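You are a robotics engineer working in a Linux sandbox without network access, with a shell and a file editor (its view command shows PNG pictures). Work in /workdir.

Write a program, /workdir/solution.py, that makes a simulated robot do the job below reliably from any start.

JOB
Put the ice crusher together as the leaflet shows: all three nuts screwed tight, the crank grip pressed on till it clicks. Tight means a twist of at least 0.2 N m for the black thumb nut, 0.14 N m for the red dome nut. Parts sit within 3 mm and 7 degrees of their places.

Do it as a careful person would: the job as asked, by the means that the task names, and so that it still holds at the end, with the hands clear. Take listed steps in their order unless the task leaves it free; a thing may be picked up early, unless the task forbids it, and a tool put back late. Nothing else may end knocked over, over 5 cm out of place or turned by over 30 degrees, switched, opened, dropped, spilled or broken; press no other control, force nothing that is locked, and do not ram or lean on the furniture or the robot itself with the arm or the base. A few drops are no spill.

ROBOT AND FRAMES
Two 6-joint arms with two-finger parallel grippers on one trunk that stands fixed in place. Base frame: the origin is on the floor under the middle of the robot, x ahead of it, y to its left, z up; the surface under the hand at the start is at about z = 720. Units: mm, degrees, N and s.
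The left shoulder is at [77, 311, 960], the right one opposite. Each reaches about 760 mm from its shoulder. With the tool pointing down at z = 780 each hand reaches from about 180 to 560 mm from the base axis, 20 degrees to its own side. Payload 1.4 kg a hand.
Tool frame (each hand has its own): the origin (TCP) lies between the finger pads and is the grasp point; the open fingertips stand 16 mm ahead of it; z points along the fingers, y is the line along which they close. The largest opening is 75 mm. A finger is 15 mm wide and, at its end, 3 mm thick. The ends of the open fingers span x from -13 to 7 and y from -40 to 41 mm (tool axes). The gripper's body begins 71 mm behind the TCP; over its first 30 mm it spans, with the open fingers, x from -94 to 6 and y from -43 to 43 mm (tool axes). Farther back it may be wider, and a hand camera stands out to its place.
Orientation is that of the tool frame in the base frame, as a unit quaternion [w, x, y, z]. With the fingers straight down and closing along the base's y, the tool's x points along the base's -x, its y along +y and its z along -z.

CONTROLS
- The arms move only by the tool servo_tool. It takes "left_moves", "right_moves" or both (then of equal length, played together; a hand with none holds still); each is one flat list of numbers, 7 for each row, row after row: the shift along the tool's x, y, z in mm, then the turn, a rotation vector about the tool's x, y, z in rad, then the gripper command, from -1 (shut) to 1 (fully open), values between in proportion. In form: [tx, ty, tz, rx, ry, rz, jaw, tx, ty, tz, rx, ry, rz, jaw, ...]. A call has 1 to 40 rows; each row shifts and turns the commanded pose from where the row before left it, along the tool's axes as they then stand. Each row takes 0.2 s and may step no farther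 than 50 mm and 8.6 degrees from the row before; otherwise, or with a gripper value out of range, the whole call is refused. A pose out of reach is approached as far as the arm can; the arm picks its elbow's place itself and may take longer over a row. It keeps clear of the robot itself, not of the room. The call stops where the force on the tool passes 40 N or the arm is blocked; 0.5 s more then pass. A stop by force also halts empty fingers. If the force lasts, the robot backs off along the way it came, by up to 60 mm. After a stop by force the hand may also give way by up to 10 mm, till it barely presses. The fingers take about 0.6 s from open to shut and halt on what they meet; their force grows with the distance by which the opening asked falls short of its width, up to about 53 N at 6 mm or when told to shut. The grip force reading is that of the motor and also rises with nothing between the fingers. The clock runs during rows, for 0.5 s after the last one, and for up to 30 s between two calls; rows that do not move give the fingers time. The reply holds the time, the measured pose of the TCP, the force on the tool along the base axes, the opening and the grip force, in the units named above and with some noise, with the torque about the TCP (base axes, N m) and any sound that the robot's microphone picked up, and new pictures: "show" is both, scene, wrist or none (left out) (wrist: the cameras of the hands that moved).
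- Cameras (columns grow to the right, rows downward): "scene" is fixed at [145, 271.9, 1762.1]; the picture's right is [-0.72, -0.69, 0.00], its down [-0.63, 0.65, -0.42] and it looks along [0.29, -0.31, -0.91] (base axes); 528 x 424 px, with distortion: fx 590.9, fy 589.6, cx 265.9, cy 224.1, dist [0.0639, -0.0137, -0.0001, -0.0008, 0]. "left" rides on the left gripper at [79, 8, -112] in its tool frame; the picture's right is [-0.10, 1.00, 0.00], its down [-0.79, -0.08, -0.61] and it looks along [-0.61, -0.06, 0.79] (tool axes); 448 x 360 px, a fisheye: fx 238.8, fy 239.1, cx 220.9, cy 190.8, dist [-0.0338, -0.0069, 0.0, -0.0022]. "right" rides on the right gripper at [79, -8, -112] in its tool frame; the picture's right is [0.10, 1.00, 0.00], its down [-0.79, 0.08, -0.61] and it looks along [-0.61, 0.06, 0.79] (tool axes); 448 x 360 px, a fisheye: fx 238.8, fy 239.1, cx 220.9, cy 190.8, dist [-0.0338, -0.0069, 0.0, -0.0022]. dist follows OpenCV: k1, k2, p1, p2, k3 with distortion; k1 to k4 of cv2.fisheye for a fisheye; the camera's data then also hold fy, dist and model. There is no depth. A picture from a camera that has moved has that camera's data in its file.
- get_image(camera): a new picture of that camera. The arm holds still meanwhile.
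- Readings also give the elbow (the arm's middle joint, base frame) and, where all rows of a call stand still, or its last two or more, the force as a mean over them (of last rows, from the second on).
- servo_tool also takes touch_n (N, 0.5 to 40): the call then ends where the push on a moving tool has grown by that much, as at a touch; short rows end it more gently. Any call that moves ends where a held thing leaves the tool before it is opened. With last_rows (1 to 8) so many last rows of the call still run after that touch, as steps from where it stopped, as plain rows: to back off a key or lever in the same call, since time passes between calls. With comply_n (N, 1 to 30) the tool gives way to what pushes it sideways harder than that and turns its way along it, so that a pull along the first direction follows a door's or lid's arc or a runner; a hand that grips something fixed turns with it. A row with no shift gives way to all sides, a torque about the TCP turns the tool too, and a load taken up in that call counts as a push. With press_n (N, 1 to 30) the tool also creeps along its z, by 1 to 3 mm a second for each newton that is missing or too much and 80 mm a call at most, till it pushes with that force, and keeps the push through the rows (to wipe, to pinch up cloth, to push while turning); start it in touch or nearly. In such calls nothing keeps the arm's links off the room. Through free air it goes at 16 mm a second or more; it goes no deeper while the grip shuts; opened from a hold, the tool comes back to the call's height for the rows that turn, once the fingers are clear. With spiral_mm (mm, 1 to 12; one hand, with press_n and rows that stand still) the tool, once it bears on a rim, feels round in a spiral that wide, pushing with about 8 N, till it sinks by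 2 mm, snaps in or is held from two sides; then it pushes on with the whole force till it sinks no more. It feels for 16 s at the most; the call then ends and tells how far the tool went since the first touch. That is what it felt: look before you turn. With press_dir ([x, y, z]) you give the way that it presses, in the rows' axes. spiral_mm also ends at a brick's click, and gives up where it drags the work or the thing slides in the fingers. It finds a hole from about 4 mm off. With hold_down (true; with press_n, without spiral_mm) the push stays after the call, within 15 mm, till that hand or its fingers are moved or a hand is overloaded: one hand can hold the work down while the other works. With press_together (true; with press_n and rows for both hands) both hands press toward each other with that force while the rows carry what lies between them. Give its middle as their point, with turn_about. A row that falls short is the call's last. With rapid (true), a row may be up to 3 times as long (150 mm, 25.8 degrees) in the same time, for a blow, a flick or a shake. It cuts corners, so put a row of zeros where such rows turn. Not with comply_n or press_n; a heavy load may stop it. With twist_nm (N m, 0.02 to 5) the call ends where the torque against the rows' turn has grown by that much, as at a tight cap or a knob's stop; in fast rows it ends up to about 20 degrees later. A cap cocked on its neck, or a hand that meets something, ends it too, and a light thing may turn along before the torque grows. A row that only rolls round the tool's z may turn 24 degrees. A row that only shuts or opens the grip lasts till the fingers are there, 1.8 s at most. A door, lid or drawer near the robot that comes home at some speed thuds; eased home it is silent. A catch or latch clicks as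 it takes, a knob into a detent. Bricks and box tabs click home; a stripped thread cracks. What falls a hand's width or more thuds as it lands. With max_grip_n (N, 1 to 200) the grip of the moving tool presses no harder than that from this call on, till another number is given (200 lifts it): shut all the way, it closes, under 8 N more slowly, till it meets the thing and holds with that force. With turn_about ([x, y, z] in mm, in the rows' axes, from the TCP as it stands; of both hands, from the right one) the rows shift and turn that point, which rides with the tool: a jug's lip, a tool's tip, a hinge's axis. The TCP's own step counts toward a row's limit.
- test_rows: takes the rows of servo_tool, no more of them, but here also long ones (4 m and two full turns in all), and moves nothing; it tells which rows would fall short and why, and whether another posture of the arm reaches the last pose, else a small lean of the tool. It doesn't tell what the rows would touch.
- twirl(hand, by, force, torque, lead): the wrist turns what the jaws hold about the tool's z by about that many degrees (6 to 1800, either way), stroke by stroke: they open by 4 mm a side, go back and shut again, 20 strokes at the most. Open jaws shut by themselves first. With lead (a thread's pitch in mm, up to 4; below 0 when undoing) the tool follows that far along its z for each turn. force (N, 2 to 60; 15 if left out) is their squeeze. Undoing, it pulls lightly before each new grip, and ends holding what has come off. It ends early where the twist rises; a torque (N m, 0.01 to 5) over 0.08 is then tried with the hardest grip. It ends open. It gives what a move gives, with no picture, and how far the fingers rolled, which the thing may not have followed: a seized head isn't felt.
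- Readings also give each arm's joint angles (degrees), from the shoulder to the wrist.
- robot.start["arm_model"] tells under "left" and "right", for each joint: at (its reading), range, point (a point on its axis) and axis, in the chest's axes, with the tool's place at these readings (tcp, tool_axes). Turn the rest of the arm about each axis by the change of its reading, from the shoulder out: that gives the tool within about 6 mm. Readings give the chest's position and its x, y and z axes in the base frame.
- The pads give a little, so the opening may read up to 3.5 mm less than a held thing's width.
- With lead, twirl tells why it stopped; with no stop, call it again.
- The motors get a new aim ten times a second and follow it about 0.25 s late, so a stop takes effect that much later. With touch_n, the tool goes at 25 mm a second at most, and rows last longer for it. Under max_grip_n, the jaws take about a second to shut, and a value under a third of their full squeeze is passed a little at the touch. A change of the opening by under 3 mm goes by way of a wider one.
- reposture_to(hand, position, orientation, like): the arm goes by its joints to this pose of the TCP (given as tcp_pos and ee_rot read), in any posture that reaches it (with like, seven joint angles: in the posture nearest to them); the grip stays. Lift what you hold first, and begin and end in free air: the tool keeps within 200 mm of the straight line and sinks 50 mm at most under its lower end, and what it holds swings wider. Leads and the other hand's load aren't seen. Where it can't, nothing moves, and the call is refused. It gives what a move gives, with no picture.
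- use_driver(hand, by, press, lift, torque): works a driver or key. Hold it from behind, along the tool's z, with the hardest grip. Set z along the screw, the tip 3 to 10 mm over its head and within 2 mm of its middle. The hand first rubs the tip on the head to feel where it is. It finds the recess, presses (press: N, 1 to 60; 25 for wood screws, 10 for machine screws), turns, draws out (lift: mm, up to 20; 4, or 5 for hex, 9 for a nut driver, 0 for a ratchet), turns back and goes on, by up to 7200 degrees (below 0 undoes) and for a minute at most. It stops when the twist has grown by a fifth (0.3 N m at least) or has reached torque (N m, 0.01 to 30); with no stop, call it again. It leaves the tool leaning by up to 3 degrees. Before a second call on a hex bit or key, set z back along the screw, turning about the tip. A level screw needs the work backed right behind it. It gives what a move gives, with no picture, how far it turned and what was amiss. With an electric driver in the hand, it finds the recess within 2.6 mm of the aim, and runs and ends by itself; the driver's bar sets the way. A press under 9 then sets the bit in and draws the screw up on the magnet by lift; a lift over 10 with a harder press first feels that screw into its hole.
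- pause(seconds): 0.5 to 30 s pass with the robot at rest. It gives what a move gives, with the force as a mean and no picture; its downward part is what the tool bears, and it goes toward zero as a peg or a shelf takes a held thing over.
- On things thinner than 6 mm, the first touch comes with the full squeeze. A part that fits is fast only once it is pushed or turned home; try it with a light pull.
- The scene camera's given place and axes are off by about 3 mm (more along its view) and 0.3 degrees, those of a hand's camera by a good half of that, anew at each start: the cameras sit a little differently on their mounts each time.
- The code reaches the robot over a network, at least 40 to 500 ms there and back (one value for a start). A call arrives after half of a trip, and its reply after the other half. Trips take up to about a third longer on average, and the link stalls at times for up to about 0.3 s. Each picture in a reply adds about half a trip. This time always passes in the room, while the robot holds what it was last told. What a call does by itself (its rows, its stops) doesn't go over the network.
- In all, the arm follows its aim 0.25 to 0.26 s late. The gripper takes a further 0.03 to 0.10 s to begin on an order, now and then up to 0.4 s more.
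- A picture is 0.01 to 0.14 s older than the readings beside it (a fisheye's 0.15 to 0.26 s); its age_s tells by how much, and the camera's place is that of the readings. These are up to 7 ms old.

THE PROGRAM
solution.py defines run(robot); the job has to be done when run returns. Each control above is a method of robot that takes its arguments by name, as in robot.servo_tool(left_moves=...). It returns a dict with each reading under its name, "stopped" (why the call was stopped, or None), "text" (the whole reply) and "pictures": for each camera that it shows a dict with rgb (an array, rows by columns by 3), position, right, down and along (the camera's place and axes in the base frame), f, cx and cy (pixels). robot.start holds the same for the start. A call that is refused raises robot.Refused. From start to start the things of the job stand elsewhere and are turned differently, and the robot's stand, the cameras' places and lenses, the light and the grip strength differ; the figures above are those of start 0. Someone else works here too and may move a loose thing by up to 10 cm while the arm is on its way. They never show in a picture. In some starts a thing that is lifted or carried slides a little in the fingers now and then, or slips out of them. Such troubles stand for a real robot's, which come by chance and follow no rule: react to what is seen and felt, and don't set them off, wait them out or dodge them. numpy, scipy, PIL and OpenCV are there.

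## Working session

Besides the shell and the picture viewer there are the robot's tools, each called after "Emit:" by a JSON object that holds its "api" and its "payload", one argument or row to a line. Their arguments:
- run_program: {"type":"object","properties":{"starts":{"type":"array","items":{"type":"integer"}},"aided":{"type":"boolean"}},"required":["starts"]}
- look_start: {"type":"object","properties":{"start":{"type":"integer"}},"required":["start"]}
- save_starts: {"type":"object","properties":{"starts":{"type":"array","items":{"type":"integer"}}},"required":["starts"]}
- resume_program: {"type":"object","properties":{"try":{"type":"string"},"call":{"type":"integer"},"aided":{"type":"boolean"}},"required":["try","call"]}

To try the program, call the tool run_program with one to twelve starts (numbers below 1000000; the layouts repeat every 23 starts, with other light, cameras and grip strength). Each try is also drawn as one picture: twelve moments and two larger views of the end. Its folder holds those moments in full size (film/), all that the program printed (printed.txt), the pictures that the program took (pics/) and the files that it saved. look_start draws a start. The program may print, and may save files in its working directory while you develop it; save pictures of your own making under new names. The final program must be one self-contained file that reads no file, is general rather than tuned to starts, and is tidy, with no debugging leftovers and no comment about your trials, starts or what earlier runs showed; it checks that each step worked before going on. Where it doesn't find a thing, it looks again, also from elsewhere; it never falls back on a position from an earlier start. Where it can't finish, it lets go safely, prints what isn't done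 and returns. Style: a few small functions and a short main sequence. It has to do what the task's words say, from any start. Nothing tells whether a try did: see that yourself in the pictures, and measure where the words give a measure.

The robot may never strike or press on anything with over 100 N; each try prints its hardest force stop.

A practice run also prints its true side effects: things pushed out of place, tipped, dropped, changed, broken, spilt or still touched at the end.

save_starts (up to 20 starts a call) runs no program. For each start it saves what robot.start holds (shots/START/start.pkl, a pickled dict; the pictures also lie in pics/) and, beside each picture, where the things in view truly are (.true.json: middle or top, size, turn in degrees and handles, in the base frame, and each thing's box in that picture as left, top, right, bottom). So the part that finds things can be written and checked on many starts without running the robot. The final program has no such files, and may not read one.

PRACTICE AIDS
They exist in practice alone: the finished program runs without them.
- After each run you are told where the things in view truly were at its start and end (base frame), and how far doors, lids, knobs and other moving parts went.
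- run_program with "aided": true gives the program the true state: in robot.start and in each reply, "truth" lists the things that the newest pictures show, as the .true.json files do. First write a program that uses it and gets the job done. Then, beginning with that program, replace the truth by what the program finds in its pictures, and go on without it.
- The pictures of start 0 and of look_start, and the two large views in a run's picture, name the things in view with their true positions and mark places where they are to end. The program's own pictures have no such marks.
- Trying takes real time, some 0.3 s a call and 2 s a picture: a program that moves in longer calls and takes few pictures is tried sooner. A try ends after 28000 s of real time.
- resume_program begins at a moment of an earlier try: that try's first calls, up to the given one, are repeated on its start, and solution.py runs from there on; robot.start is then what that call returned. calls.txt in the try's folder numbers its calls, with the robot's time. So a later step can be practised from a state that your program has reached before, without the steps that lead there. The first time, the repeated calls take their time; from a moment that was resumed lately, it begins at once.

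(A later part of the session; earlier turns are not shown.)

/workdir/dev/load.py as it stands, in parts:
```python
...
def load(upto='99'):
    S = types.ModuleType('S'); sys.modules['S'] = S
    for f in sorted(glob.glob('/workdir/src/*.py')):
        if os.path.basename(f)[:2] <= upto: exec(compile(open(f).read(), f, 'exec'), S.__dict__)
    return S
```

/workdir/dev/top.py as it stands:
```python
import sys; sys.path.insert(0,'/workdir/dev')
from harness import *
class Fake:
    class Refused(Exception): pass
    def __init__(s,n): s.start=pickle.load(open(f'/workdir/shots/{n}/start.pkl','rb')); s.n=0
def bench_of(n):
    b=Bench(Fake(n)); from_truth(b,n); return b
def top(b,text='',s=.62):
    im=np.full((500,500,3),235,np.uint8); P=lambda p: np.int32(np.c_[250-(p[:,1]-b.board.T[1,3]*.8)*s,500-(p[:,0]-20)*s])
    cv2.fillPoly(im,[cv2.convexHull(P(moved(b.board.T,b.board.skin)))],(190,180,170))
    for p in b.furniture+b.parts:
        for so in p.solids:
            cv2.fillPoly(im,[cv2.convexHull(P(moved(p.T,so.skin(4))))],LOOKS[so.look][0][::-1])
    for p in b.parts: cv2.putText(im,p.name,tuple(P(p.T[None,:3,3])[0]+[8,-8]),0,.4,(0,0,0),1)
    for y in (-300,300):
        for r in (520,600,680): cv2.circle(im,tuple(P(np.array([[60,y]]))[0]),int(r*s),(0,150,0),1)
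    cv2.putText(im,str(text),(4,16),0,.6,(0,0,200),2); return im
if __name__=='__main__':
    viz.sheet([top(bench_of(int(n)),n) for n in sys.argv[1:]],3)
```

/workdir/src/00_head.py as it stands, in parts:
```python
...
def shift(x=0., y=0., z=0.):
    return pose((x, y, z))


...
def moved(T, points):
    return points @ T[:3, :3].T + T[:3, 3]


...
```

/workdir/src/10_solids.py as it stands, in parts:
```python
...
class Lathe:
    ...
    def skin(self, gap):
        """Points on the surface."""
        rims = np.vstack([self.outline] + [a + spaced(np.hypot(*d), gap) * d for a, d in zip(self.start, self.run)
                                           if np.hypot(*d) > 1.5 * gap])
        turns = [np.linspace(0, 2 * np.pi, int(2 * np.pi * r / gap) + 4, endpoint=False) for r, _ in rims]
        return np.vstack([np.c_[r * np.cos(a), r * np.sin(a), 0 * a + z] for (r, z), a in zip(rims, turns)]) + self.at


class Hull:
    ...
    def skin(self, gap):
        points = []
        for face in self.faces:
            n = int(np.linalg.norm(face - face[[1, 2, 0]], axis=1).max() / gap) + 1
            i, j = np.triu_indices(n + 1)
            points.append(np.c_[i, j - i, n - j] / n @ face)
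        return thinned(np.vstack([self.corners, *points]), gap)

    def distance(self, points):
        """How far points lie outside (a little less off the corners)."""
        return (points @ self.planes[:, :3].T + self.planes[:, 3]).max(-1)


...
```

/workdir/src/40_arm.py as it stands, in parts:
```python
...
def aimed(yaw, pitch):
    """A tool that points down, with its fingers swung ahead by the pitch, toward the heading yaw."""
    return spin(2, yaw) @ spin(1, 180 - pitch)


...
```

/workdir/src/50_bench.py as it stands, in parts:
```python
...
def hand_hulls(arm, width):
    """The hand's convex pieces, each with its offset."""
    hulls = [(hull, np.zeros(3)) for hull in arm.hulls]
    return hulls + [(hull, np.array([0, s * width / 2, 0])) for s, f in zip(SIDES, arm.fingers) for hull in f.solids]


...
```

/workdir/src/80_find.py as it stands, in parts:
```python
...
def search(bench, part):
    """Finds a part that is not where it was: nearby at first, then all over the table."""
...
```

```bash
cd /workdir; cat > dev/t_chest.py <<'E'
import sys,re; sys.path.insert(0,'/workdir/dev')
from top import *
P=pickle.load(open('runs/026_start23/probe.pkl','rb')); b=bench_of(23); D=[]
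for p in P:
    m=re.search(r'\(row (\d+): ([^;]*); short by ([\d.]+) mm',p['text'])
    if not m: p['x']=None; p['why']=p['text'][:60]; D.append(p); continue
    r=int(m[1]); 
    if r<=4: continue
    p['why']=m[2]; p['x']=290-5*(r-5)+float(m[3]); p['short']=float(m[3]); p['lee']=p['free'][r-5]; D.append(p)
import collections
print(collections.Counter(p['why'] for p in D))
pickle.dump(D,open('tmp/chest.pkl','wb'))
chest=box('hand',(0,153),(-420,420),(800,890)); pts=chest.skin(3); pts=pts[pts[:,0]>60]
names=['palm','motor','wrist','stalk','cam','f0a','f0b','f0c','f1a','f1b','f1c']
from scipy.spatial import cKDTree
tr=cKDTree(pts)
rows=[]
for p in D:
    arm=b.arms[p['side']=='right']; x=p['x'] or 140
    T=shift(x,p['y'],p['z'])@aimed(p['yaw'],p['pitch'])
    g=[]
    for h,o in hand_hulls(arm,49):
        s=moved(T,h.skin(4)+o); d=np.linalg.norm(np.maximum(np.maximum([0,-420,800]-s,s-[153,420,890]),0),axis=1).min()
        if d==0: d=chest.distance(s).min()
        g.append(d)
    rows.append((p,g))
for p,g in sorted(rows,key=lambda r:r[0]['yaw']):
    if p['x'] is None or 'body' in p['why']: print('%s y %4.0f z %d yaw %4.0f pitch %3.0f x %s'%(p['side'][0],p['y'],p['z'],p['yaw'],p['pitch'],p['x']),' '.join('%s %3.0f'%(n,v) for n,v in zip(names[:5],g)),'fing %3.0f'%min(g[5:]))
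E
python3 dev/t_chest.py
```

```text
Counter({"the arm would meet the robot's body": 243, 'every row is in reach': 8})
l y  129 z 760 yaw -148 pitch   5 x 271.0 palm  17 motor  53 wrist  29 stalk 116 cam 178 fing  19
l y  -19 z 800 yaw -148 pitch  18 x 233.0 palm  -1 motor  36 wrist  76 stalk 108 cam 159 fing  -4
l y  -43 z 735 yaw -145 pitch -16 x 271.0 palm   7 motor  17 wrist -33 stalk  78 cam 139 fing  22
l y  203 z 760 yaw -144 pitch -19 x 290.0 palm  14 motor  31 wrist -19 stalk  91 cam 152 fing  21
l y   98 z 735 yaw -143 pitch  20 x 255.0 palm  20 motor  60 wrist  36 stalk 128 cam 179 fing  21
l y  161 z 800 yaw -142 pitch  -2 x 276.0 palm  17 motor  52 wrist  57 stalk 116 cam 170 fing  20
l y   31 z 760 yaw -142 pitch  28 x 246.0 palm  21 motor  62 wrist  63 stalk 132 cam 177 fing  23
l y   42 z 735 yaw -136 pitch -21 x 263.0 palm  13 motor   8 wrist -44 stalk  66 cam 118 fing  28
l y    0 z 760 yaw -134 pitch -23 x 278.0 palm   8 motor  23 wrist -28 stalk  80 cam 129 fing  19
l y  -66 z 760 yaw -130 pitch  21 x 254.0 palm  23 motor  61 wrist  50 stalk 124 cam 162 fing  24
l y   77 z 735 yaw -128 pitch  19 x 255.0 palm  22 motor  60 wrist  30 stalk 121 cam 158 fing  24
l y  -30 z 735 yaw -127 pitch  38 x 237.0 palm  25 motor  64 wrist  46 stalk 126 cam 153 fing  26
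l y   84 z 800 yaw -123 pitch -38 x 278.0 palm  17 motor  25 wrist -25 stalk  76 cam 116 fing  24
l y   66 z 735 yaw -119 pitch   6 x 260.0 palm  23 motor  57 wrist  11 stalk 109 cam 138 fing  25
r y -393 z 800 yaw -118 pitch  26 x 228.0 palm  11 motor  44 wrist  62 stalk  88 cam 106 fing  10
l y  103 z 760 yaw -118 pitch -29 x 256.0 palm  11 motor  19 wrist -32 stalk  68 cam  96 fing  22
l y  -79 z 800 yaw -117 pitch   8 x 250.0 palm  17 motor  50 wrist  65 stalk 108 cam 129 fing  19
l y  110 z 735 yaw -115 pitch -34 x 251.0 palm  27 motor  16 wrist -42 stalk  63 cam  87 fing  35
l y   94 z 760 yaw -115 pitch   6 x 256.0 palm  24 motor  56 wrist  27 stalk 105 cam 129 fing  26
l y  106 z 760 yaw -114 pitch -42 x 254.0 palm  22 motor  15 wrist -43 stalk  62 cam  82 fing  29
l y   86 z 760 yaw -111 pitch  24 x 244.0 palm  26 motor  57 wrist  30 stalk 108 cam 122 fing  28
l y   17 z 735 yaw -110 pitch  39 x 235.0 palm  27 motor  57 wrist  22 stalk 109 cam 119 fing  28
r y -366 z 735 yaw -110 pitch -12 x 241.0 palm  19 motor  31 wrist -15 stalk  61 cam  79 fing  21
l y   69 z 760 yaw -107 pitch  47 x 229.0 palm  26 motor  52 wrist  17 stalk 103 cam 107 fing  28
l y  319 z 735 yaw -106 pitch -29 x 229.0 palm  13 motor  12 wrist -39 stalk  57 cam  69 fing  19
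r y -395 z 735 yaw -105 pitch -40 x 228.0 palm  20 motor  51 wrist  41 stalk  53 cam  46 fing  19
l y   72 z 760 yaw -105 pitch -42 x 239.0 palm  20 motor  19 wrist -35 stalk  63 cam  71 fing  23
l y   25 z 760 yaw -103 pitch -18 x 249.0 palm  25 motor  43 wrist  -5 stalk  86 cam  95 fing  28
l y  222 z 735 yaw -102 pitch  -2 x 245.0 palm  27 motor  48 wrist  -3 stalk  91 cam  98 fing  29
r y -345 z 760 yaw -101 pitch -32 x 239.0 palm  24 motor  35 wrist  -2 stalk  57 cam  62 fing  24
l y -111 z 760 yaw -100 pitch  28 x 235.0 palm  27 motor  48 wrist  21 stalk  93 cam  94 fing  29
l y   64 z 735 yaw  -96 pitch  35 x 232.0 palm  29 motor  46 wrist  -2 stalk  88 cam  85 fing  30
l y    9 z 735 yaw  -93 pitch  48 x 228.0 palm  28 motor  42 wrist  -7 stalk  82 cam  82 fing  27
l y  177 z 760 yaw  -93 pitch -37 x 230.0 palm  27 motor  37 wrist -16 stalk  76 cam  69 fing  25
r y -387 z 735 yaw  -92 pitch  -4 x 229.0 palm  29 motor  42 wrist  -3 stalk  62 cam  55 fing  26
l y  -64 z 735 yaw  -90 pitch  18 x 227.0 palm  28 motor  39 wrist  -3 stalk  77 cam  67 fing  25
r y -357 z 735 yaw  -88 pitch -13 x 227.0 palm  28 motor  41 wrist  -2 stalk  59 cam  49 fing  25
l y   80 z 735 yaw  -86 pitch  31 x 228.0 palm  26 motor  38 wrist  -8 stalk  68 cam  58 fing  24
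l y  352 z 735 yaw  -83 pitch -45 x 188.0 palm  -2 motor  17 wrist -31 stalk  42 cam  29 fing   9
l y  172 z 735 yaw  -82 pitch -36 x 195.0 palm   1 motor  21 wrist -27 stalk  46 cam  33 fing   3
r y -367 z 735 yaw  -80 pitch -44 x 193.0 palm   5 motor  40 wrist  40 stalk  32 cam  18 fing   8
l y  229 z 760 yaw  -79 pitch   2 x 227.0 palm  27 motor  48 wrist  21 stalk  60 cam  47 fing  24
l y  186 z 800 yaw  -79 pitch  17 x 231.0 palm  26 motor  48 wrist  49 stalk  58 cam  44 fing  24
l y  170 z 735 yaw  -76 pitch -32 x 203.0 palm  12 motor  38 wrist  -7 stalk  52 cam  37 fing  10
l y   57 z 735 yaw  -74 pitch -23 x 219.0 palm  27 motor  53 wrist  10 stalk  61 cam  46 fing  24
l y  -14 z 735 yaw  -71 pitch  24 x 231.0 palm  21 motor  38 wrist  -9 stalk  36 cam  24 fing  20
r y -146 z 735 yaw  -65 pitch -24 x 211.0 palm  24 motor  58 wrist  21 stalk  35 cam  18 fing  22
l y  -21 z 735 yaw  -65 pitch  35 x 232.0 palm  14 motor  27 wrist -24 stalk  18 cam  11 fing  19
r y -310 z 735 yaw  -65 pitch -44 x 172.0 palm   0 motor  33 wrist   3 stalk  19 cam   1 fing   9
l y   86 z 760 yaw  -64 pitch   1 x 224.0 palm  26 motor  57 wrist  21 stalk  36 cam  18 fing  23
r y -321 z 760 yaw  -63 pitch -30 x 208.0 palm  25 motor  61 wrist  28 stalk  44 cam  22 fing  23
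l y   29 z 735 yaw  -61 pitch  37 x 232.0 palm  11 motor  22 wrist -30 stalk  10 cam   4 fing  18
r y -398 z 735 yaw  -58 pitch  -5 x 223.0 palm  30 motor  65 wrist  18 stalk  21 cam   2 fing  27
r y -213 z 735 yaw  -56 pitch  18 x 256.0 palm  46 motor  67 wrist  14 stalk  22 cam   7 fing  46
l y   19 z 735 yaw  -55 pitch  22 x 245.0 palm  32 motor  50 wrist  -4 stalk  19 cam   5 fing  32
r y -134 z 735 yaw  -51 pitch  14 x 260.0 palm  53 motor  77 wrist  24 stalk  24 cam   8 fing  53
r y -201 z 735 yaw  -51 pitch   6 x 250.0 palm  51 motor  81 wrist  29 stalk  25 cam   7 fing  49
r y -176 z 760 yaw  -50 pitch -12 x 207.0 palm  22 motor  59 wrist  26 stalk  13 cam  -7 fing  20
l y   -8 z 735 yaw  -49 pitch   2 x 234.0 palm  39 motor  72 wrist  20 stalk  24 cam   5 fing  37
l y  -19 z 735 yaw  -47 pitch  51 x 258.0 palm  28 motor  16 wrist -45 stalk  18 cam  42 fing  38
l y  130 z 800 yaw  -44 pitch   8 x 218.0 palm  19 motor  54 wrist  55 stalk  23 cam  -3 fing  18
l y   -2 z 735 yaw  -43 pitch  28 x 273.0 palm  54 motor  63 wrist   2 stalk  18 cam   8 fing  57
l y  171 z 735 yaw  -42 pitch   8 x 251.0 palm  53 motor  81 wrist  29 stalk  24 cam   5 fing  52
l y  205 z 800 yaw  -42 pitch   2 x 212.0 palm  20 motor  55 wrist  59 stalk  33 cam   7 fing  18
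r y  -93 z 760 yaw  -41 pitch -23 x 195.0 palm  25 motor  65 wrist  38 stalk  23 cam  -3 fing  21
l y  244 z 735 yaw  -40 pitch -39 x 151.0 palm   1 motor  37 wrist  21 stalk  11 cam -10 fing   5
r y   22 z 735 yaw  -40 pitch -43 x 150.0 palm   5 motor  41 wrist  28 stalk   8 cam -14 fing   8
l y  387 z 735 yaw  -40 pitch  -2 x 223.0 palm  36 motor  72 wrist  22 stalk  22 cam  12 fing  34
l y  185 z 735 yaw  -39 pitch  -6 x 228.0 palm  45 motor  82 wrist  35 stalk  21 cam  -1 fing  43
r y -214 z 760 yaw  -37 pitch  -1 x 205.0 palm  19 motor  54 wrist  20 stalk  -3 cam -29 fing  16
l y  280 z 760 yaw  -37 pitch -18 x 193.0 palm  22 motor  62 wrist  33 stalk  18 cam  -6 fing  19
l y  117 z 800 yaw  -36 pitch  -8 x 199.0 palm  20 motor  57 wrist  62 stalk  45 cam  21 fing  18
r y -202 z 735 yaw  -35 pitch   4 x 264.0 palm  73 motor 105 wrist  53 stalk  26 cam   6 fing  72
l y  190 z 735 yaw  -34 pitch   9 x 263.0 palm  66 motor  92 wrist  40 stalk  24 cam   5 fing  66
r y -390 z 760 yaw  -34 pitch -13 x 191.0 palm  21 motor  57 wrist  32 stalk   8 cam -13 fing  16
r y   33 z 735 yaw  -34 pitch -21 x 184.0 palm  18 motor  58 wrist  28 stalk  -4 cam -22 fing  17
l y  -76 z 735 yaw  -34 pitch  40 x 268.0 palm  38 motor  33 wrist -27 stalk   1 cam  12 fing  48
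l y  135 z 760 yaw  -33 pitch  24 x 285.0 palm  71 motor  84 wrist  32 stalk  20 cam   7 fing  75
l y  336 z 800 yaw  -32 pitch -29 x 194.0 palm  37 motor  78 wrist  76 stalk  69 cam  43 fing  18
l y   -6 z 760 yaw  -31 pitch  46 x 302.0 palm  67 motor  55 wrist -10 stalk  15 cam  12 fing  75
l y  177 z 735 yaw  -30 pitch  -1 x 248.0 palm  67 motor 102 wrist  53 stalk  25 cam   4 fing  65
l y   -1 z 800 yaw  -30 pitch -11 x 192.0 palm  20 motor  58 wrist  63 stalk  46 cam  25 fing  18
l y  -34 z 735 yaw  -29 pitch -18 x 183.0 palm  19 motor  58 wrist  27 stalk  -4 cam -22 fing  17
l y   22 z 760 yaw  -28 pitch -16 x 186.0 palm  20 motor  59 wrist  32 stalk  12 cam -10 fing  16
r y -238 z 800 yaw  -26 pitch   1 x 197.0 palm  15 motor  49 wrist  59 stalk  34 cam   8 fing  13
l y  259 z 735 yaw  -26 pitch  -2 x 251.0 palm  72 motor 107 wrist  59 stalk  26 cam   5 fing  70
l y  132 z 735 yaw  -25 pitch  24 x 294.0 palm  84 motor  92 wrist  34 stalk  21 cam   8 fing  88
l y   11 z 800 yaw  -25 pitch  -9 x 188.0 palm  18 motor  55 wrist  63 stalk  44 cam  23 fing  15
r y -378 z 735 yaw  -25 pitch   4 x 271.0 palm  85 motor 115 wrist  66 stalk  26 cam   6 fing  85
l y  210 z 735 yaw  -24 pitch -19 x 177.0 palm  17 motor  57 wrist  29 stalk  -8 cam -26 fing  16
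l y  272 z 735 yaw  -24 pitch -16 x 179.0 palm  17 motor  55 wrist  24 stalk -11 cam -30 fing  15
r y  -19 z 760 yaw  -24 pitch  20 x 297.0 palm  92 motor 107 wrist  58 stalk  23 cam   8 fing  95
r y   69 z 735 yaw  -23 pitch   7 x 277.0 palm  89 motor 116 wrist  67 stalk  26 cam   7 fing  89
l y   45 z 735 yaw  -22 pitch -30 x 161.0 palm  15 motor  55 wrist  42 stalk  -0 cam -19 fing  14
l y  150 z 800 yaw  -21 pitch -18 x 185.0 palm  27 motor  65 wrist  69 stalk  51 cam  32 fing  15
l y   18 z 735 yaw  -21 pitch  47 x 274.0 palm  42 motor  21 wrist -45 stalk   1 cam  31 fing  56
r y -197 z 735 yaw  -20 pitch -45 x None palm  15 motor  51 wrist  53 stalk   9 cam -14 fing  14
l y  239 z 800 yaw  -19 pitch -17 x 186.0 palm  28 motor  66 wrist  70 stalk  51 cam  32 fing  17
r y   10 z 735 yaw  -19 pitch -16 x 172.0 palm  14 motor  50 wrist  20 stalk -15 cam -34 fing  13
r y -225 z 735 yaw  -18 pitch  -4 x 250.0 palm  80 motor 112 wrist  67 stalk  21 cam  -0 fing  79
l y   15 z 735 yaw  -15 pitch  -9 x 235.0 palm  72 motor 104 wrist  65 stalk  22 cam   0 fing  71
r y  -65 z 760 yaw  -14 pitch -21 x 170.0 palm  20 motor  55 wrist  39 stalk  10 cam  -5 fing  13
l y   17 z 735 yaw  -13 pitch  51 x 286.0 palm  55 motor  26 wrist -45 stalk   7 cam  40 fing  70
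l y  388 z 735 yaw  -13 pitch -29 x 153.0 palm  15 motor  49 wrist  36 stalk  -5 cam -25 fing  14
l y  290 z 735 yaw  -12 pitch -37 x None palm  12 motor  45 wrist  42 stalk  -3 cam -22 fing  11
r y -341 z 800 yaw  -12 pitch   8 x 215.0 palm  34 motor  59 wrist  53 stalk  23 cam  -3 fing  34
l y   -1 z 735 yaw  -11 pitch -11 x 230.0 palm  72 motor 102 wrist  64 stalk  19 cam  -2 fing  70
r y   -4 z 735 yaw  -11 pitch   2 x 269.0 palm  97 motor 121 wrist  70 stalk  26 cam   6 fing  96
r y -265 z 800 yaw  -10 pitch -19 x 179.0 palm  31 motor  63 wrist  74 stalk  49 cam  34 fing  14
r y -181 z 800 yaw  -10 pitch -18 x 180.0 palm  31 motor  63 wrist  74 stalk  49 cam  33 fing  15
l y  302 z 735 yaw  -10 pitch -40 x None palm  17 motor  49 wrist  49 stalk   3 cam -18 fing  16
r y -191 z 735 yaw   -9 pitch -29 x 147.0 palm  12 motor  43 wrist  30 stalk  -9 cam -25 fing  11
l y  357 z 735 yaw   -9 pitch  -7 x 242.0 palm  81 motor 109 wrist  66 stalk  22 cam   1 fing  80
l y  -35 z 800 yaw   -9 pitch -11 x 177.0 palm  21 motor  50 wrist  66 stalk  43 cam  25 fing  13
l y  -46 z 760 yaw   -8 pitch -12 x 171.0 palm  16 motor  44 wrist  26 stalk   3 cam -14 fing  12
r y -249 z 735 yaw   -7 pitch -16 x 165.0 palm  16 motor  45 wrist  13 stalk -16 cam -34 fing  15
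r y   83 z 735 yaw   -7 pitch  17 x 298.0 palm 107 motor 110 wrist  51 stalk  22 cam   8 fing 110
r y -231 z 735 yaw   -4 pitch  -2 x 260.0 palm  97 motor 119 wrist  69 stalk  25 cam   5 fing  96
l y  -55 z 800 yaw   -4 pitch  -8 x 175.0 palm  20 motor  44 wrist  64 stalk  40 cam  22 fing  13
r y -398 z 760 yaw   -2 pitch -23 x 154.0 palm  17 motor  43 wrist  32 stalk   7 cam  -4 fing   9
r y  -66 z 735 yaw   -2 pitch  49 x 283.0 palm  60 motor  23 wrist -45 stalk   2 cam  36 fing  74
l y   12 z 800 yaw   -2 pitch -14 x 174.0 palm  27 motor  51 wrist  68 stalk  44 cam  28 fing  13
l y   41 z 735 yaw   -0 pitch  -5 x 250.0 palm  94 motor 114 wrist  67 stalk  23 cam   4 fing  93
r y  -84 z 735 yaw   -0 pitch  -4 x 253.0 palm  96 motor 115 wrist  68 stalk  24 cam   4 fing  95
l y  275 z 735 yaw    1 pitch -29 x None palm  12 motor  37 wrist  22 stalk -11 cam -25 fing  11
r y    6 z 735 yaw    4 pitch -20 x 158.0 palm  16 motor  43 wrist  15 stalk -14 cam -31 fing  15
r y   17 z 800 yaw    5 pitch -16 x 175.0 palm  27 motor  54 wrist  69 stalk  45 cam  30 fing  13
r y  -32 z 800 yaw    6 pitch  -8 x 174.0 palm  18 motor  43 wrist  64 stalk  40 cam  22 fing  12
r y   30 z 735 yaw    7 pitch   1 x 269.0 palm 101 motor 121 wrist  70 stalk  28 cam   9 fing 100
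r y -383 z 735 yaw    7 pitch   7 x 280.0 palm 103 motor 117 wrist  64 stalk  26 cam   9 fing 104
r y -335 z 735 yaw    9 pitch -44 x None palm  23 motor  54 wrist  60 stalk  14 cam  -8 fing  22
l y  219 z 735 yaw    9 pitch  -0 x 263.0 palm  96 motor 120 wrist  69 stalk  25 cam   5 fing  95
l y  -39 z 800 yaw    9 pitch  -2 x 177.0 palm  11 motor  36 wrist  61 stalk  37 cam  13 fing  10
l y   32 z 735 yaw   10 pitch  50 x 282.0 palm  54 motor  23 wrist -45 stalk   1 cam  36 fing  68
r y    9 z 760 yaw   12 pitch  -3 x 180.0 palm  13 motor  41 wrist  21 stalk  -2 cam -25 fing  12
r y -148 z 735 yaw   12 pitch -18 x 164.0 palm  13 motor  46 wrist  17 stalk -14 cam -33 fing  12
l y  238 z 760 yaw   14 pitch  -0 x 198.0 palm  26 motor  54 wrist  20 stalk  -4 cam -30 fing  25
l y  333 z 735 yaw   14 pitch -10 x 233.0 palm  72 motor 103 wrist  64 stalk  17 cam  -5 fing  71
r y -411 z 760 yaw   14 pitch  -1 x 186.0 palm  15 motor  44 wrist  20 stalk   2 cam  -1 fing  14
l y  -41 z 735 yaw   16 pitch  -7 x 241.0 palm  75 motor 107 wrist  66 stalk  19 cam  -3 fing  74
l y   54 z 735 yaw   17 pitch -15 x 172.0 palm  13 motor  48 wrist  16 stalk -16 cam -36 fing  12
r y -117 z 800 yaw   18 pitch  21 x 209.0 palm   6 motor  31 wrist  35 stalk  -3 cam -28 fing   9
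l y  403 z 735 yaw   19 pitch -20 x 159.0 palm  14 motor  42 wrist  16 stalk -14 cam -31 fing  16
r y  -75 z 735 yaw   19 pitch -24 x 166.0 palm  16 motor  54 wrist  34 stalk  -7 cam -26 fing  15
r y -260 z 735 yaw   21 pitch  -7 x 237.0 palm  68 motor 103 wrist  62 stalk  21 cam  -1 fing  67
r y  -70 z 760 yaw   22 pitch  14 x 284.0 palm  88 motor 108 wrist  59 stalk  25 cam   8 fing  89
r y    4 z 735 yaw   23 pitch  49 x 274.0 palm  41 motor  19 wrist -45 stalk   4 cam  36 fing  54
r y   -9 z 800 yaw   23 pitch  18 x 213.0 palm  10 motor  40 wrist  39 stalk   3 cam -23 fing  13
l y  301 z 735 yaw   24 pitch -13 x 225.0 palm  59 motor  97 wrist  62 stalk  17 cam  -5 fing  58
l y  -64 z 735 yaw   24 pitch   8 x 277.0 palm  88 motor 114 wrist  64 stalk  25 cam   6 fing  88
r y -230 z 735 yaw   25 pitch -39 x None palm   4 motor  40 wrist  33 stalk  -1 cam -22 fing   5
r y -264 z 735 yaw   26 pitch -40 x None palm   6 motor  42 wrist  36 stalk   4 cam -18 fing   6
l y  376 z 760 yaw   26 pitch -24 x 180.0 palm  23 motor  63 wrist  46 stalk  16 cam  -3 fing  16
r y  -74 z 735 yaw   28 pitch  36 x 297.0 palm  72 motor  69 wrist  -1 stalk  12 cam  10 fing  80
r y -252 z 735 yaw   28 pitch -25 x 175.0 palm  18 motor  58 wrist  35 stalk   2 cam -17 fing  17
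l y    3 z 735 yaw   29 pitch -10 x 232.0 palm  59 motor  96 wrist  56 stalk  18 cam  -4 fing  58
r y   44 z 735 yaw   30 pitch  11 x 272.0 palm  75 motor  99 wrist  47 stalk  25 cam   7 fing  76
l y   48 z 735 yaw   30 pitch -35 x 163.0 palm  16 motor  55 wrist  42 stalk   7 cam -14 fing  14
r y -270 z 735 yaw   30 pitch -41 x None palm   3 motor  38 wrist  30 stalk   4 cam -17 fing   6
l y  282 z 735 yaw   31 pitch -36 x 165.0 palm  18 motor  57 wrist  45 stalk  11 cam -10 fing  17
r y    1 z 735 yaw   32 pitch -21 x 185.0 palm  20 motor  60 wrist  30 stalk   4 cam -15 fing  19
l y  319 z 735 yaw   34 pitch -10 x 229.0 palm  53 motor  91 wrist  50 stalk  18 cam  -4 fing  52
l y   71 z 735 yaw   34 pitch  24 x 293.0 palm  79 motor  90 wrist  30 stalk  20 cam   7 fing  82
l y   57 z 760 yaw   34 pitch -21 x 190.0 palm  23 motor  64 wrist  37 stalk  17 cam  -5 fing  19
l y  417 z 800 yaw   35 pitch -24 x 148.0 palm  13 motor  38 wrist  66 stalk  42 cam  37 fing   3
r y -185 z 760 yaw   35 pitch   5 x 244.0 palm  52 motor  85 wrist  37 stalk  14 cam  -6 fing  51
l y  -99 z 800 yaw   35 pitch -26 x 195.0 palm  33 motor  73 wrist  71 stalk  61 cam  39 fing  19
l y   21 z 760 yaw   36 pitch -43 x 177.0 palm  27 motor  69 wrist  61 stalk  41 cam  14 fing  18
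l y  225 z 760 yaw   36 pitch  -2 x 203.0 palm  18 motor  54 wrist  21 stalk  -2 cam -27 fing  16
l y   95 z 735 yaw   37 pitch  12 x 275.0 palm  74 motor  98 wrist  44 stalk  25 cam   7 fing  74
l y  258 z 735 yaw   38 pitch -15 x 194.0 palm  19 motor  58 wrist  21 stalk  -6 cam -23 fing  18
r y    7 z 800 yaw   38 pitch -11 x 198.0 palm  20 motor  58 wrist  62 stalk  49 cam  25 fing  18
r y  101 z 735 yaw   39 pitch  52 x 270.0 palm  36 motor  19 wrist -45 stalk  18 cam  43 fing  48
r y -104 z 735 yaw   39 pitch -10 x 219.0 palm  39 motor  77 wrist  34 stalk  20 cam  -2 fing  38
r y  -52 z 800 yaw   40 pitch  15 x 220.0 palm  15 motor  48 wrist  45 stalk  10 cam -16 fing  16
l y  201 z 760 yaw   40 pitch  34 x 294.0 palm  70 motor  74 wrist  18 stalk  19 cam   8 fing  74
r y  -43 z 760 yaw   40 pitch  -8 x 203.0 palm  21 motor  58 wrist  25 stalk   7 cam -13 fing  20
l y  317 z 760 yaw   40 pitch -41 x 184.0 palm  28 motor  69 wrist  57 stalk  42 cam  16 fing  20
l y  184 z 735 yaw   41 pitch -10 x 226.0 palm  46 motor  83 wrist  41 stalk  18 cam  -3 fing  44
r y -138 z 800 yaw   41 pitch  11 x 218.0 palm  16 motor  50 wrist  50 stalk  17 cam  -9 fing  16
l y -116 z 800 yaw   42 pitch -23 x 196.0 palm  25 motor  65 wrist  63 stalk  57 cam  36 fing  19
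r y -103 z 735 yaw   42 pitch  -3 x 231.0 palm  44 motor  79 wrist  30 stalk  22 cam   1 fing  42
r y   97 z 735 yaw   42 pitch  38 x 267.0 palm  40 motor  41 wrist -20 stalk   7 cam   5 fing  47
r y -216 z 735 yaw   44 pitch   6 x 247.0 palm  50 motor  80 wrist  28 stalk  25 cam   6 fing  49
r y  -21 z 735 yaw   46 pitch  -3 x 227.0 palm  38 motor  73 wrist  24 stalk  22 cam   2 fing  35
r y -176 z 735 yaw   47 pitch -41 x 155.0 palm   1 motor  35 wrist  16 stalk  17 cam  -4 fing   6
r y   15 z 760 yaw   47 pitch -10 x 209.0 palm  24 motor  61 wrist  27 stalk  18 cam  -2 fing  22
r y -217 z 735 yaw   48 pitch -40 x 158.0 palm   1 motor  36 wrist  15 stalk  18 cam  -3 fing   6
l y  186 z 735 yaw   48 pitch  -5 x 232.0 palm  43 motor  79 wrist  31 stalk  21 cam   0 fing  41
r y   56 z 800 yaw   48 pitch  12 x 223.0 palm  19 motor  53 wrist  51 stalk  16 cam  -7 fing  18
l y  416 z 735 yaw   48 pitch  13 x 263.0 palm  57 motor  81 wrist  28 stalk  24 cam   7 fing  58
r y   70 z 735 yaw   53 pitch  -4 x 218.0 palm  26 motor  61 wrist  12 stalk  21 cam   2 fing  24
r y -156 z 800 yaw   53 pitch  -2 x 217.0 palm  24 motor  58 wrist  61 stalk  42 cam  15 fing  21
l y  363 z 735 yaw   54 pitch -11 x 218.0 palm  30 motor  66 wrist  22 stalk  20 cam   0 fing  28
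r y  -53 z 760 yaw   55 pitch -22 x 207.0 palm  26 motor  63 wrist  32 stalk  43 cam  22 fing  24
r y -314 z 760 yaw   55 pitch -16 x 211.0 palm  26 motor  63 wrist  29 stalk  37 cam  17 fing  24
l y  381 z 735 yaw   56 pitch   7 x 245.0 palm  44 motor  72 wrist  21 stalk  24 cam   7 fing  42
l y  373 z 735 yaw   56 pitch -44 x 162.0 palm  13 motor  44 wrist  48 stalk  13 cam  -6 fing  12
l y  220 z 760 yaw   57 pitch   4 x 221.0 palm  22 motor  54 wrist  19 stalk   6 cam -12 fing  20
r y -344 z 735 yaw   57 pitch -33 x 173.0 palm  -0 motor  34 wrist   5 stalk  21 cam   2 fing   1
l y  219 z 735 yaw   58 pitch -29 x 201.0 palm  22 motor  59 wrist  27 stalk  30 cam  12 fing  21
l y  385 z 735 yaw   58 pitch -28 x 195.0 palm  18 motor  58 wrist  42 stalk  22 cam   4 fing  16
r y -354 z 735 yaw   61 pitch -40 x 172.0 palm   1 motor  34 wrist   6 stalk  29 cam  11 fing   6
r y -388 z 735 yaw   64 pitch -14 x 216.0 palm  25 motor  58 wrist  16 stalk  45 cam  35 fing  23
r y -166 z 735 yaw   67 pitch -16 x 217.0 palm  26 motor  58 wrist  18 stalk  48 cam  31 fing  24
l y  187 z 800 yaw   69 pitch   5 x 227.0 palm  25 motor  54 wrist  58 stalk  39 cam  17 fing  23
r y -104 z 735 yaw   70 pitch  13 x 230.0 palm  24 motor  47 wrist  -1 stalk  40 cam  26 fing  23
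r y    2 z 735 yaw   72 pitch  -9 x 222.0 palm  26 motor  54 wrist   8 stalk  52 cam  36 fing  24
r y  -59 z 800 yaw   76 pitch  -0 x 226.0 palm  27 motor  50 wrist  60 stalk  66 cam  46 fing  24
r y -316 z 735 yaw   76 pitch -26 x 218.0 palm  26 motor  51 wrist   7 stalk  63 cam  49 fing  23
r y -216 z 735 yaw   76 pitch -28 x 219.0 palm  27 motor  52 wrist   7 stalk  65 cam  51 fing  24
r y   46 z 735 yaw   77 pitch -10 x 225.0 palm  28 motor  51 wrist   3 stalk  62 cam  48 fing  25
l y  121 z 735 yaw   80 pitch -44 x 192.0 palm   3 motor  27 wrist -20 stalk  31 cam  17 fing   9
r y  -67 z 735 yaw   86 pitch -16 x 226.0 palm  28 motor  44 wrist  -7 stalk  72 cam  61 fing  25
r y -225 z 735 yaw   87 pitch -26 x 225.0 palm  27 motor  42 wrist  -9 stalk  74 cam  63 fing  25
r y -308 z 735 yaw   90 pitch -26 x 226.0 palm  27 motor  38 wrist -14 stalk  76 cam  66 fing  24
r y  -87 z 735 yaw   91 pitch  18 x 229.0 palm  28 motor  41 wrist  -3 stalk  80 cam  71 fing  27
r y -121 z 800 yaw   91 pitch -17 x 230.0 palm  28 motor  41 wrist  25 stalk  83 cam  78 fing  27
r y  106 z 735 yaw   92 pitch  14 x 229.0 palm  28 motor  41 wrist  -3 stalk  80 cam  72 fing  26
l y  326 z 760 yaw   93 pitch -34 x 231.0 palm  27 motor  38 wrist  -1 stalk  60 cam  54 fing  26
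r y  -95 z 735 yaw   94 pitch -24 x 228.0 palm  24 motor  33 wrist -19 stalk  73 cam  69 fing  24
r y -186 z 800 yaw   97 pitch  -1 x 239.0 palm  28 motor  46 wrist  58 stalk  94 cam  91 fing  30
r y -332 z 800 yaw   98 pitch -35 x 243.0 palm  26 motor  39 wrist  -6 stalk  81 cam  92 fing  29
r y  101 z 735 yaw   98 pitch  34 x 232.0 palm  27 motor  46 wrist   0 stalk  90 cam  89 fing  29
r y   34 z 760 yaw  102 pitch  -7 x 247.0 palm  26 motor  47 wrist   9 stalk  90 cam  98 fing  29
l y  406 z 735 yaw  106 pitch -32 x 235.0 palm  29 motor  56 wrist  31 stalk  62 cam  58 fing  26
r y -173 z 800 yaw  107 pitch -15 x 255.0 palm  24 motor  48 wrist  27 stalk  95 cam 113 fing  27
l y  375 z 735 yaw  108 pitch -33 x 236.0 palm  20 motor  36 wrist   3 stalk  52 cam  58 fing  25
r y  119 z 800 yaw  110 pitch  38 x 220.0 palm  18 motor  41 wrist  43 stalk  94 cam 102 fing  17
r y -149 z 735 yaw  110 pitch -40 x 245.0 palm  27 motor  14 wrist -45 stalk  60 cam  76 fing  33
r y -240 z 735 yaw  112 pitch -19 x 238.0 palm  10 motor  20 wrist -28 stalk  66 cam  87 fing  20
r y -196 z 760 yaw  113 pitch   1 x 257.0 palm  25 motor  55 wrist  22 stalk 102 cam 124 fing  27
r y -157 z 735 yaw  115 pitch  21 x 248.0 palm  25 motor  59 wrist  22 stalk 111 cam 132 fing  27
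r y  -33 z 735 yaw  115 pitch -14 x 246.0 palm   6 motor  27 wrist -23 stalk  75 cam 101 fing  20
r y -220 z 800 yaw  116 pitch  19 x 233.0 palm   8 motor  43 wrist  63 stalk 101 cam 117 fing  10
r y  -52 z 760 yaw  116 pitch  20 x 251.0 palm  26 motor  60 wrist  35 stalk 113 cam 136 fing  28
r y  -79 z 760 yaw  116 pitch  26 x 246.0 palm  26 motor  61 wrist  36 stalk 115 cam 136 fing  27
r y  -98 z 800 yaw  116 pitch   4 x 257.0 palm  22 motor  54 wrist  64 stalk 110 cam 132 fing  24
r y -245 z 800 yaw  121 pitch   7 x 254.0 palm  16 motor  50 wrist  65 stalk 110 cam 137 fing  18
r y  -16 z 735 yaw  122 pitch  39 x 238.0 palm  27 motor  64 wrist  41 stalk 123 cam 145 fing  28
r y  -16 z 735 yaw  124 pitch  16 x 256.0 palm  23 motor  59 wrist  26 stalk 118 cam 151 fing  25
r y -270 z 735 yaw  125 pitch -30 x 261.0 palm  26 motor  12 wrist -45 stalk  64 cam 101 fing  37
r y -207 z 800 yaw  127 pitch  -5 x 272.0 palm  21 motor  54 wrist  51 stalk 112 cam 150 fing  24
r y  -72 z 735 yaw  127 pitch  31 x 244.0 palm  24 motor  63 wrist  41 stalk 125 cam 155 fing  25
r y  -14 z 735 yaw  128 pitch -45 x 290.0 palm  56 motor  24 wrist -45 stalk  73 cam 107 fing  66
r y   61 z 735 yaw  128 pitch  25 x 250.0 palm  23 motor  62 wrist  38 stalk 124 cam 159 fing  25
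r y  -78 z 735 yaw  134 pitch -30 x 278.0 palm  33 motor  14 wrist -45 stalk  70 cam 118 fing  46
r y  103 z 760 yaw  135 pitch -25 x 275.0 palm   3 motor  16 wrist -34 stalk  73 cam 124 fing  18
r y -181 z 800 yaw  144 pitch -26 x 292.0 palm  12 motor  26 wrist -10 stalk  87 cam 147 fing  20
l y  360 z 735 yaw  144 pitch -31 x 295.0 palm  40 motor  18 wrist -28 stalk  67 cam 125 fing  55
r y -133 z 735 yaw  150 pitch -23 x 281.0 palm  21 motor  10 wrist -42 stalk  71 cam 136 fing  36
```

```bash
cd /workdir; cat > dev/t_chest2.py <<'E'
import sys,re; sys.path.insert(0,'/workdir/dev')
from top import *
from scipy.optimize import least_squares
D=pickle.load(open('tmp/chest.pkl','rb')); b=bench_of(23)
names=['palm','motor','wrist','stalk','cam','f0a','f0b','f0c','f1a','f1b','f1c']
sk={a.side:[h.skin(5)+o for h,o in hand_hulls(a,49)] for a in b.arms}
use=[0,1,3,4,5,6,7,8,9,10]
pre=[]
for p in D:
    T=shift(0,p['y'],p['z'])@aimed(p['yaw'],p['pitch'])
    pre.append([moved(T,s)[:,[0,2]] for s in sk[p['side']]])
from scipy.spatial import ConvexHull
def outline(s):
    v=s[ConvexHull(s).vertices]; return np.vstack([np.linspace(a,c,int(np.linalg.norm(a-c)/2)+2) for a,c in zip(v,np.roll(v,1,0))])
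pre=[[outline(s) for s in ss] for ss in pre]
def xlim(s,X,Z0,Z1,m):
    dz=np.maximum(np.maximum(Z0-s[:,1],s[:,1]-Z1),0); ok=dz<m
    return (X+np.sqrt(m*m-dz[ok]**2)-s[ok,0]).max() if ok.any() else 0
def pred(v,full=False):
    out=np.array([[xlim(ss[k],v[0],v[1],v[2],v[3]+(v[4] if k==4 else v[5] if k==3 else 0)) for k in use] for ss in pre])
    return out if full else np.maximum(out.max(1),140)
obs=np.array([p['x'] or 140 for p in D])
from scipy.optimize import differential_evolution
def loss(v): return np.minimum(abs(pred(v)-obs),15).mean()
r=differential_evolution(loss,[(130,175),(740,830),(790,900),(5,40),(-20,10),(-20,10)],maxiter=25,popsize=8,seed=0,polish=False); print(r.x,r.fun)
F=pred(r.x,True); e=pred(r.x)-obs
for k in np.argsort(e):
    if abs(e[k])>6: p=D[k]; print('%s y %4.0f z %d yaw %4.0f pitch %3.0f x %s'%(p['side'][0],p['y'],p['z'],p['yaw'],p['pitch'],p['x']),'e %.0f'%e[k],names[use[F[k].argmax()]])
E
time python3 dev/t_chest2.py
```

```text
[158.01 820.18 851.31  18.05 -16.63  -3.98] 4.1439440094501165
r y -341 z 800 yaw  -12 pitch   8 x 215.0 e -14 f0b
l y   -6 z 760 yaw  -31 pitch  46 x 302.0 e -11 stalk
r y  -74 z 735 yaw   28 pitch  36 x 297.0 e -11 stalk
r y  -98 z 800 yaw  116 pitch   4 x 257.0 e -8 f1c
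l y  -79 z 800 yaw -117 pitch   8 x 250.0 e -8 f0c
l y  282 z 735 yaw   31 pitch -36 x 165.0 e -8 palm
l y   69 z 760 yaw -107 pitch  47 x 229.0 e -8 f0c
r y -186 z 800 yaw   97 pitch  -1 x 239.0 e -8 palm
r y -393 z 800 yaw -118 pitch  26 x 228.0 e -7 f0c
r y -220 z 800 yaw  116 pitch  19 x 233.0 e -7 f1c
r y -245 z 800 yaw  121 pitch   7 x 254.0 e -7 f1c
r y -216 z 735 yaw   76 pitch -28 x 219.0 e -7 palm
l y -111 z 760 yaw -100 pitch  28 x 235.0 e -6 palm
l y   57 z 735 yaw  -74 pitch -23 x 219.0 e -6 palm
l y   18 z 735 yaw  -21 pitch  47 x 274.0 e 6 stalk
l y  203 z 760 yaw -144 pitch -19 x 290.0 e 6 palm
l y   32 z 735 yaw   10 pitch  50 x 282.0 e 6 stalk
l y  129 z 760 yaw -148 pitch   5 x 271.0 e 6 palm
r y   -9 z 800 yaw   23 pitch  18 x 213.0 e 7 f1b
r y -214 z 760 yaw  -37 pitch  -1 x 205.0 e 7 f0b
l y  225 z 760 yaw   36 pitch  -2 x 203.0 e 7 f1b
l y  170 z 735 yaw  -76 pitch -32 x 203.0 e 7 palm
l y  406 z 735 yaw  106 pitch -32 x 235.0 e 7 motor
l y  110 z 735 yaw -115 pitch -34 x 251.0 e 7 motor
r y -390 z 760 yaw  -34 pitch -13 x 191.0 e 7 f0b
r y -230 z 735 yaw   25 pitch -39 x None e 7 palm
r y -310 z 735 yaw  -65 pitch -44 x 172.0 e 7 palm
l y  -19 z 735 yaw  -47 pitch  51 x 258.0 e 8 motor
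l y   11 z 800 yaw  -25 pitch  -9 x 188.0 e 8 f0b
l y  -35 z 800 yaw   -9 pitch -11 x 177.0 e 8 f0b
l y  106 z 760 yaw -114 pitch -42 x 254.0 e 8 motor
l y  -55 z 800 yaw   -4 pitch  -8 x 175.0 e 8 f0b
r y -270 z 735 yaw   30 pitch -41 x None e 8 palm
r y -238 z 800 yaw  -26 pitch   1 x 197.0 e 8 f0b
l y  -46 z 760 yaw   -8 pitch -12 x 171.0 e 8 f0b
r y -149 z 735 yaw  110 pitch -40 x 245.0 e 9 motor
r y -411 z 760 yaw   14 pitch  -1 x 186.0 e 9 f1b
r y  -78 z 735 yaw  134 pitch -30 x 278.0 e 9 motor
r y -398 z 760 yaw   -2 pitch -23 x 154.0 e 9 f0b
r y  -32 z 800 yaw    6 pitch  -8 x 174.0 e 10 f1b
l y  375 z 735 yaw  108 pitch -33 x 236.0 e 10 motor
r y -117 z 800 yaw   18 pitch  21 x 209.0 e 10 f1b
r y    9 z 760 yaw   12 pitch  -3 x 180.0 e 11 f1b
r y -270 z 735 yaw  125 pitch -30 x 261.0 e 11 motor
l y  319 z 735 yaw -106 pitch -29 x 229.0 e 11 motor
r y -181 z 800 yaw  144 pitch -26 x 292.0 e 11 palm
l y  244 z 735 yaw  -40 pitch -39 x 151.0 e 12 palm
r y -176 z 735 yaw   47 pitch -41 x 155.0 e 12 palm
l y  403 z 735 yaw   19 pitch -20 x 159.0 e 12 palm
r y -217 z 735 yaw   48 pitch -40 x 158.0 e 12 palm
r y -133 z 735 yaw  150 pitch -23 x 281.0 e 13 motor
l y  387 z 735 yaw  -40 pitch  -2 x 223.0 e 13 cam
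l y  -39 z 800 yaw    9 pitch  -2 x 177.0 e 13 f1b
r y -354 z 735 yaw   61 pitch -40 x 172.0 e 14 palm
r y -395 z 735 yaw -105 pitch -40 x 228.0 e 14 motor
l y   42 z 735 yaw -136 pitch -21 x 263.0 e 15 motor
l y  172 z 735 yaw  -82 pitch -36 x 195.0 e 17 palm
r y -344 z 735 yaw   57 pitch -33 x 173.0 e 18 palm
l y  417 z 800 yaw   35 pitch -24 x 148.0 e 46 f1b
real	1m5.514s
user	1m5.200s
sys	0m0.217s
```

```bash
cd /workdir; cat dev/t_trunk3.py; cat dev/t_det.py; cat dev/ovl.py; cat dev/viz.py
```

```text
import sys; sys.path.insert(0,'/workdir/dev')
from t_det import *
def at(v,px,tile,z):
    r=v.rays((np.array(px,float)-tile)/1.15); e=v.camera.T[:3,3]; return (e+r*(z-e[2])/r[2]).round()
V8=sum(setup(8)[1:],[]); V6=sum(setup(6)[1:],[]); V17=sum(setup(17)[1:],[])
for z in (850,870,890,900,910):
    print(z,'corner',at(V6[8],(223,558),(0,414),z),at(V17[8],(216,981),(0,828),z),'top edge',at(V8[9],(1200,150),(1030,0),z),at(V8[4],(350,12),(0,0),z),at(V8[7],(600,130),(515,0),z),'low edge',at(V8[9],(1260,123),(1030,0),z),at(V8[4],(350,38),(0,0),z),at(V8[7],(632,130),(515,0),z),'pole',at(V8[9],(1090,197),(1030,0),z))
for n in range(23):
    print(n,[(NAMES[t['name']],t['centre'][:2]) for t in truth_of(n) if t['centre'][0]<215])
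import sys; sys.path.insert(0,'/workdir/dev')
from ovl import *
from top import Fake
def frozen(b,e,hand=None):
    s=e['shot']; arm=b.arms[s['side']=='right']; arm.hand.put(s['hand'] if hand is None else hand,None,s['info']); arm.camera.local=s['mount']
    for k,f in zip(SIDES,arm.fingers): f.local=shift(y=k*s['width']/2)
    return View(picture(e),arm.camera,[]).freeze(arm,b.chest)
def setup(n):
    b=Bench(Fake(n)); L=pictures('025_start%d'%n)
    return b,[frozen(b,e) for e in L[:4]],[frozen(b,e,e['state']['hand']) for e in L[4:10]]
if __name__=='__main__':
    n=int(sys.argv[1]); b,far,near=setup(n); T=truth_of(n)
    t=next(t for t in T if NAMES[t['name']]=='board')
    b.board.put(shift(430,-100,720)@spin(2,-90)); t0=time.time()
    lat=Lattice(b,far,(650,380),8); print(time.time()-t0)
    c=lat.candidates(b.board,0,2); print(time.time()-t0,[(round(s,2),P[:3,3],round(heading(P[:2,0]))) for s,P in c],t['centre'],t['yaw'])
    im0=np.uint8(255*lat.sure[1][...,[0,1,2]].clip(0,1)).transpose(1,0,2)[::-1]
    b.board.put(shift(*t['centre'][:2],720)@spin(2,t['yaw']),None,FLAT); t0=time.time()
    lat=Lattice(b,near); print(time.time()-t0)
    pal=np.array([(30,30,30),(0,40,60),(0,0,255),(255,0,0),(0,220,220),(255,255,255),(255,0,255),(0,255,0)])
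    ims=[cv2.resize(np.uint8((lat.sure[k]@pal).clip(0,255)).transpose(1,0,2)[::-1],(675,360),interpolation=0) for k in (0,2,4,7,10)]+[cv2.resize(im0,(675,360))]
    sheet(ims,2)
    for p in b.parts:
        t0=time.time(); c=lat.candidates(p,0,4)
        ts=[t for t in T if NAMES[t['name']]==p.name]
        print(p.name,'%.1fs'%(time.time()-t0),[('%.2f'%s,'%.0f'%min(np.linalg.norm(moved(P,p.middle)-t['centre']) for t in ts)) for s,P in c],[t['tilt'] for t in ts])
        p.put(c[0][1],None,FLAT)
"""ovl.py run n1,n2,.. [half=70] [raw=1] [cols=3]: the recorded state drawn over the pictures, zoomed on the subject"""
import sys,pickle; sys.path.insert(0,'/workdir/dev')
from harness import *
def pictures(run):
    L=[e for e in pickle.load(open(f'/workdir/runs/{run}/log.pkl','rb')) if e['call']=='get_image']
    fs=sorted((f for f in glob.glob(f'/workdir/runs/{run}/pics/*.png') if not os.path.basename(f).startswith('000')),key=lambda f:int(os.path.basename(f).split('_')[0]))
    for e,f in zip(L,fs[len(fs)-len(L):]): e['file']=f
    return L
def picture(e):
    p=next(iter(e['rep']['pictures'].values())); return p if 'rgb' in p else dict(p,rgb=cv2.imread(e['file'])[...,::-1].copy())
def looks(run): return [e for e in pictures(run) if 'state' in e]
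def rebuild(e):
    s=e['state']; pic=picture(e); hand=Body('hand',local=s['hand']); cam=Body('camera',local=inv(s['hand'])@s['cam'],parent=hand)
    parts=[Body(n,SHAPES[n],T) for n,T,h in s['parts']]; fing=[Body('finger',finger(k),shift(y=k*s['width']/2),hand,gap=30) for k in SIDES]
    return View(pic,cam,[Body('board',SHAPES['board'],s['board'],gap=50)]+parts+fing),parts,hand
def tile(v,centre,half,size,draw=True,text=''):
    z=size/(2*half); M=np.array([[z,0,-(centre[0]-half)*z],[0,z,-(centre[1]-half)*z]])
    im=cv2.warpAffine(np.clip(255*(v.rgb/230)**.75,0,255).astype(np.uint8)[...,::-1],M,(size,size),flags=cv2.INTER_CUBIC)
    if draw:
        o=Outline(v,[b for b in v.bodies if b.solids],2.5)
        for p in o.pixels@M[:,:2].T+M[:,2]: cv2.circle(im,tuple(int(x) for x in p.round()),1,(0,255,0),-1)
    im=im[::-1,::-1].copy() if v.fisheye else im
    cv2.putText(im,text,(4,16),0,.55,(0,255,255),1); return im
def sheet(ims,cols):
    while len(ims)%cols: ims.append(ims[0]*0)
    cv2.imwrite('/workdir/tmp/m.png',np.vstack([np.hstack(ims[j:j+cols]) for j in range(0,len(ims),cols)]))
if __name__=='__main__':
    kw=dict(half=70,raw=0,cols=3); kw.update({a.split('=')[0]:int(a.split('=')[1]) for a in sys.argv[3:]})
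    L={e['state']['n']:e for e in looks(sys.argv[1])}; ims=[]
    for n in map(int,sys.argv[2].split(',')):
        v,parts,hand=rebuild(L[n]); k=L[n]['state']['sub']
        c=v.project(moved(parts[k].T,parts[k].middle)) if k is not None and kw['half']<200 else v.centre
        for d in ([0,1] if kw['raw']==1 else [0] if kw['raw']==2 else [1]): ims.append(tile(v,c,kw['half'],1500//kw['cols'],d,'%d %s'%(n,L[n]['state']['who'])))
    sheet(ims,kw['cols'])
import cv2, numpy as np
def draw(S, view, bodies=None, s=3, crop=None, text='', gamma=.8, around=None, half=60):
    bodies = bodies or [b for b in view.bodies if b.solids]
    im = np.clip(view.rgb[..., ::-1], 0, 255)
    im = cv2.resize((255 * (im / 255) ** gamma).astype(np.uint8), None, fx=s, fy=s, interpolation=cv2.INTER_CUBIC)
    if bodies != 'none':
        o = S.Outline(view, bodies).search(2); gap, w = o.misfit(.8)
        for p, k in zip(o.pixels, w):
            cv2.circle(im, tuple(np.int32(np.round(((p + .5) * s - .5) * 16))), 12 if s < 4 else 18, (0, 255, 0) if k > .4 else (0, 220, 255) if k > .15 else (255, 0, 255), -1, cv2.LINE_AA, 4)
    if around is not None:
        u = view.project(np.array(around, float)[None])[0]; crop = (int(u[0] - half), int(u[1] - half), int(u[0] + half), int(u[1] + half))
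    if crop:
        im = cv2.warpAffine(im, np.array([[1, 0, -round(crop[0] * s)], [0, 1, -round(crop[1] * s)]], float), (round((crop[2] - crop[0]) * s), round((crop[3] - crop[1]) * s)))
    cv2.putText(im, str(text), (4, 16), 0, .55, (0, 255, 255), 1)
    return im
def sheet(ims, cols=3, out='/workdir/tmp/m.png'):
    h = max(i.shape[0] for i in ims); w = max(i.shape[1] for i in ims)
    ims = [cv2.copyMakeBorder(i, 0, h - i.shape[0], 0, w - i.shape[1], 0) for i in ims]
    while len(ims) % cols: ims.append(ims[0] * 0)
    cv2.imwrite(out, np.vstack([np.hstack(ims[j:j + cols]) for j in range(0, len(ims), cols)]))
```

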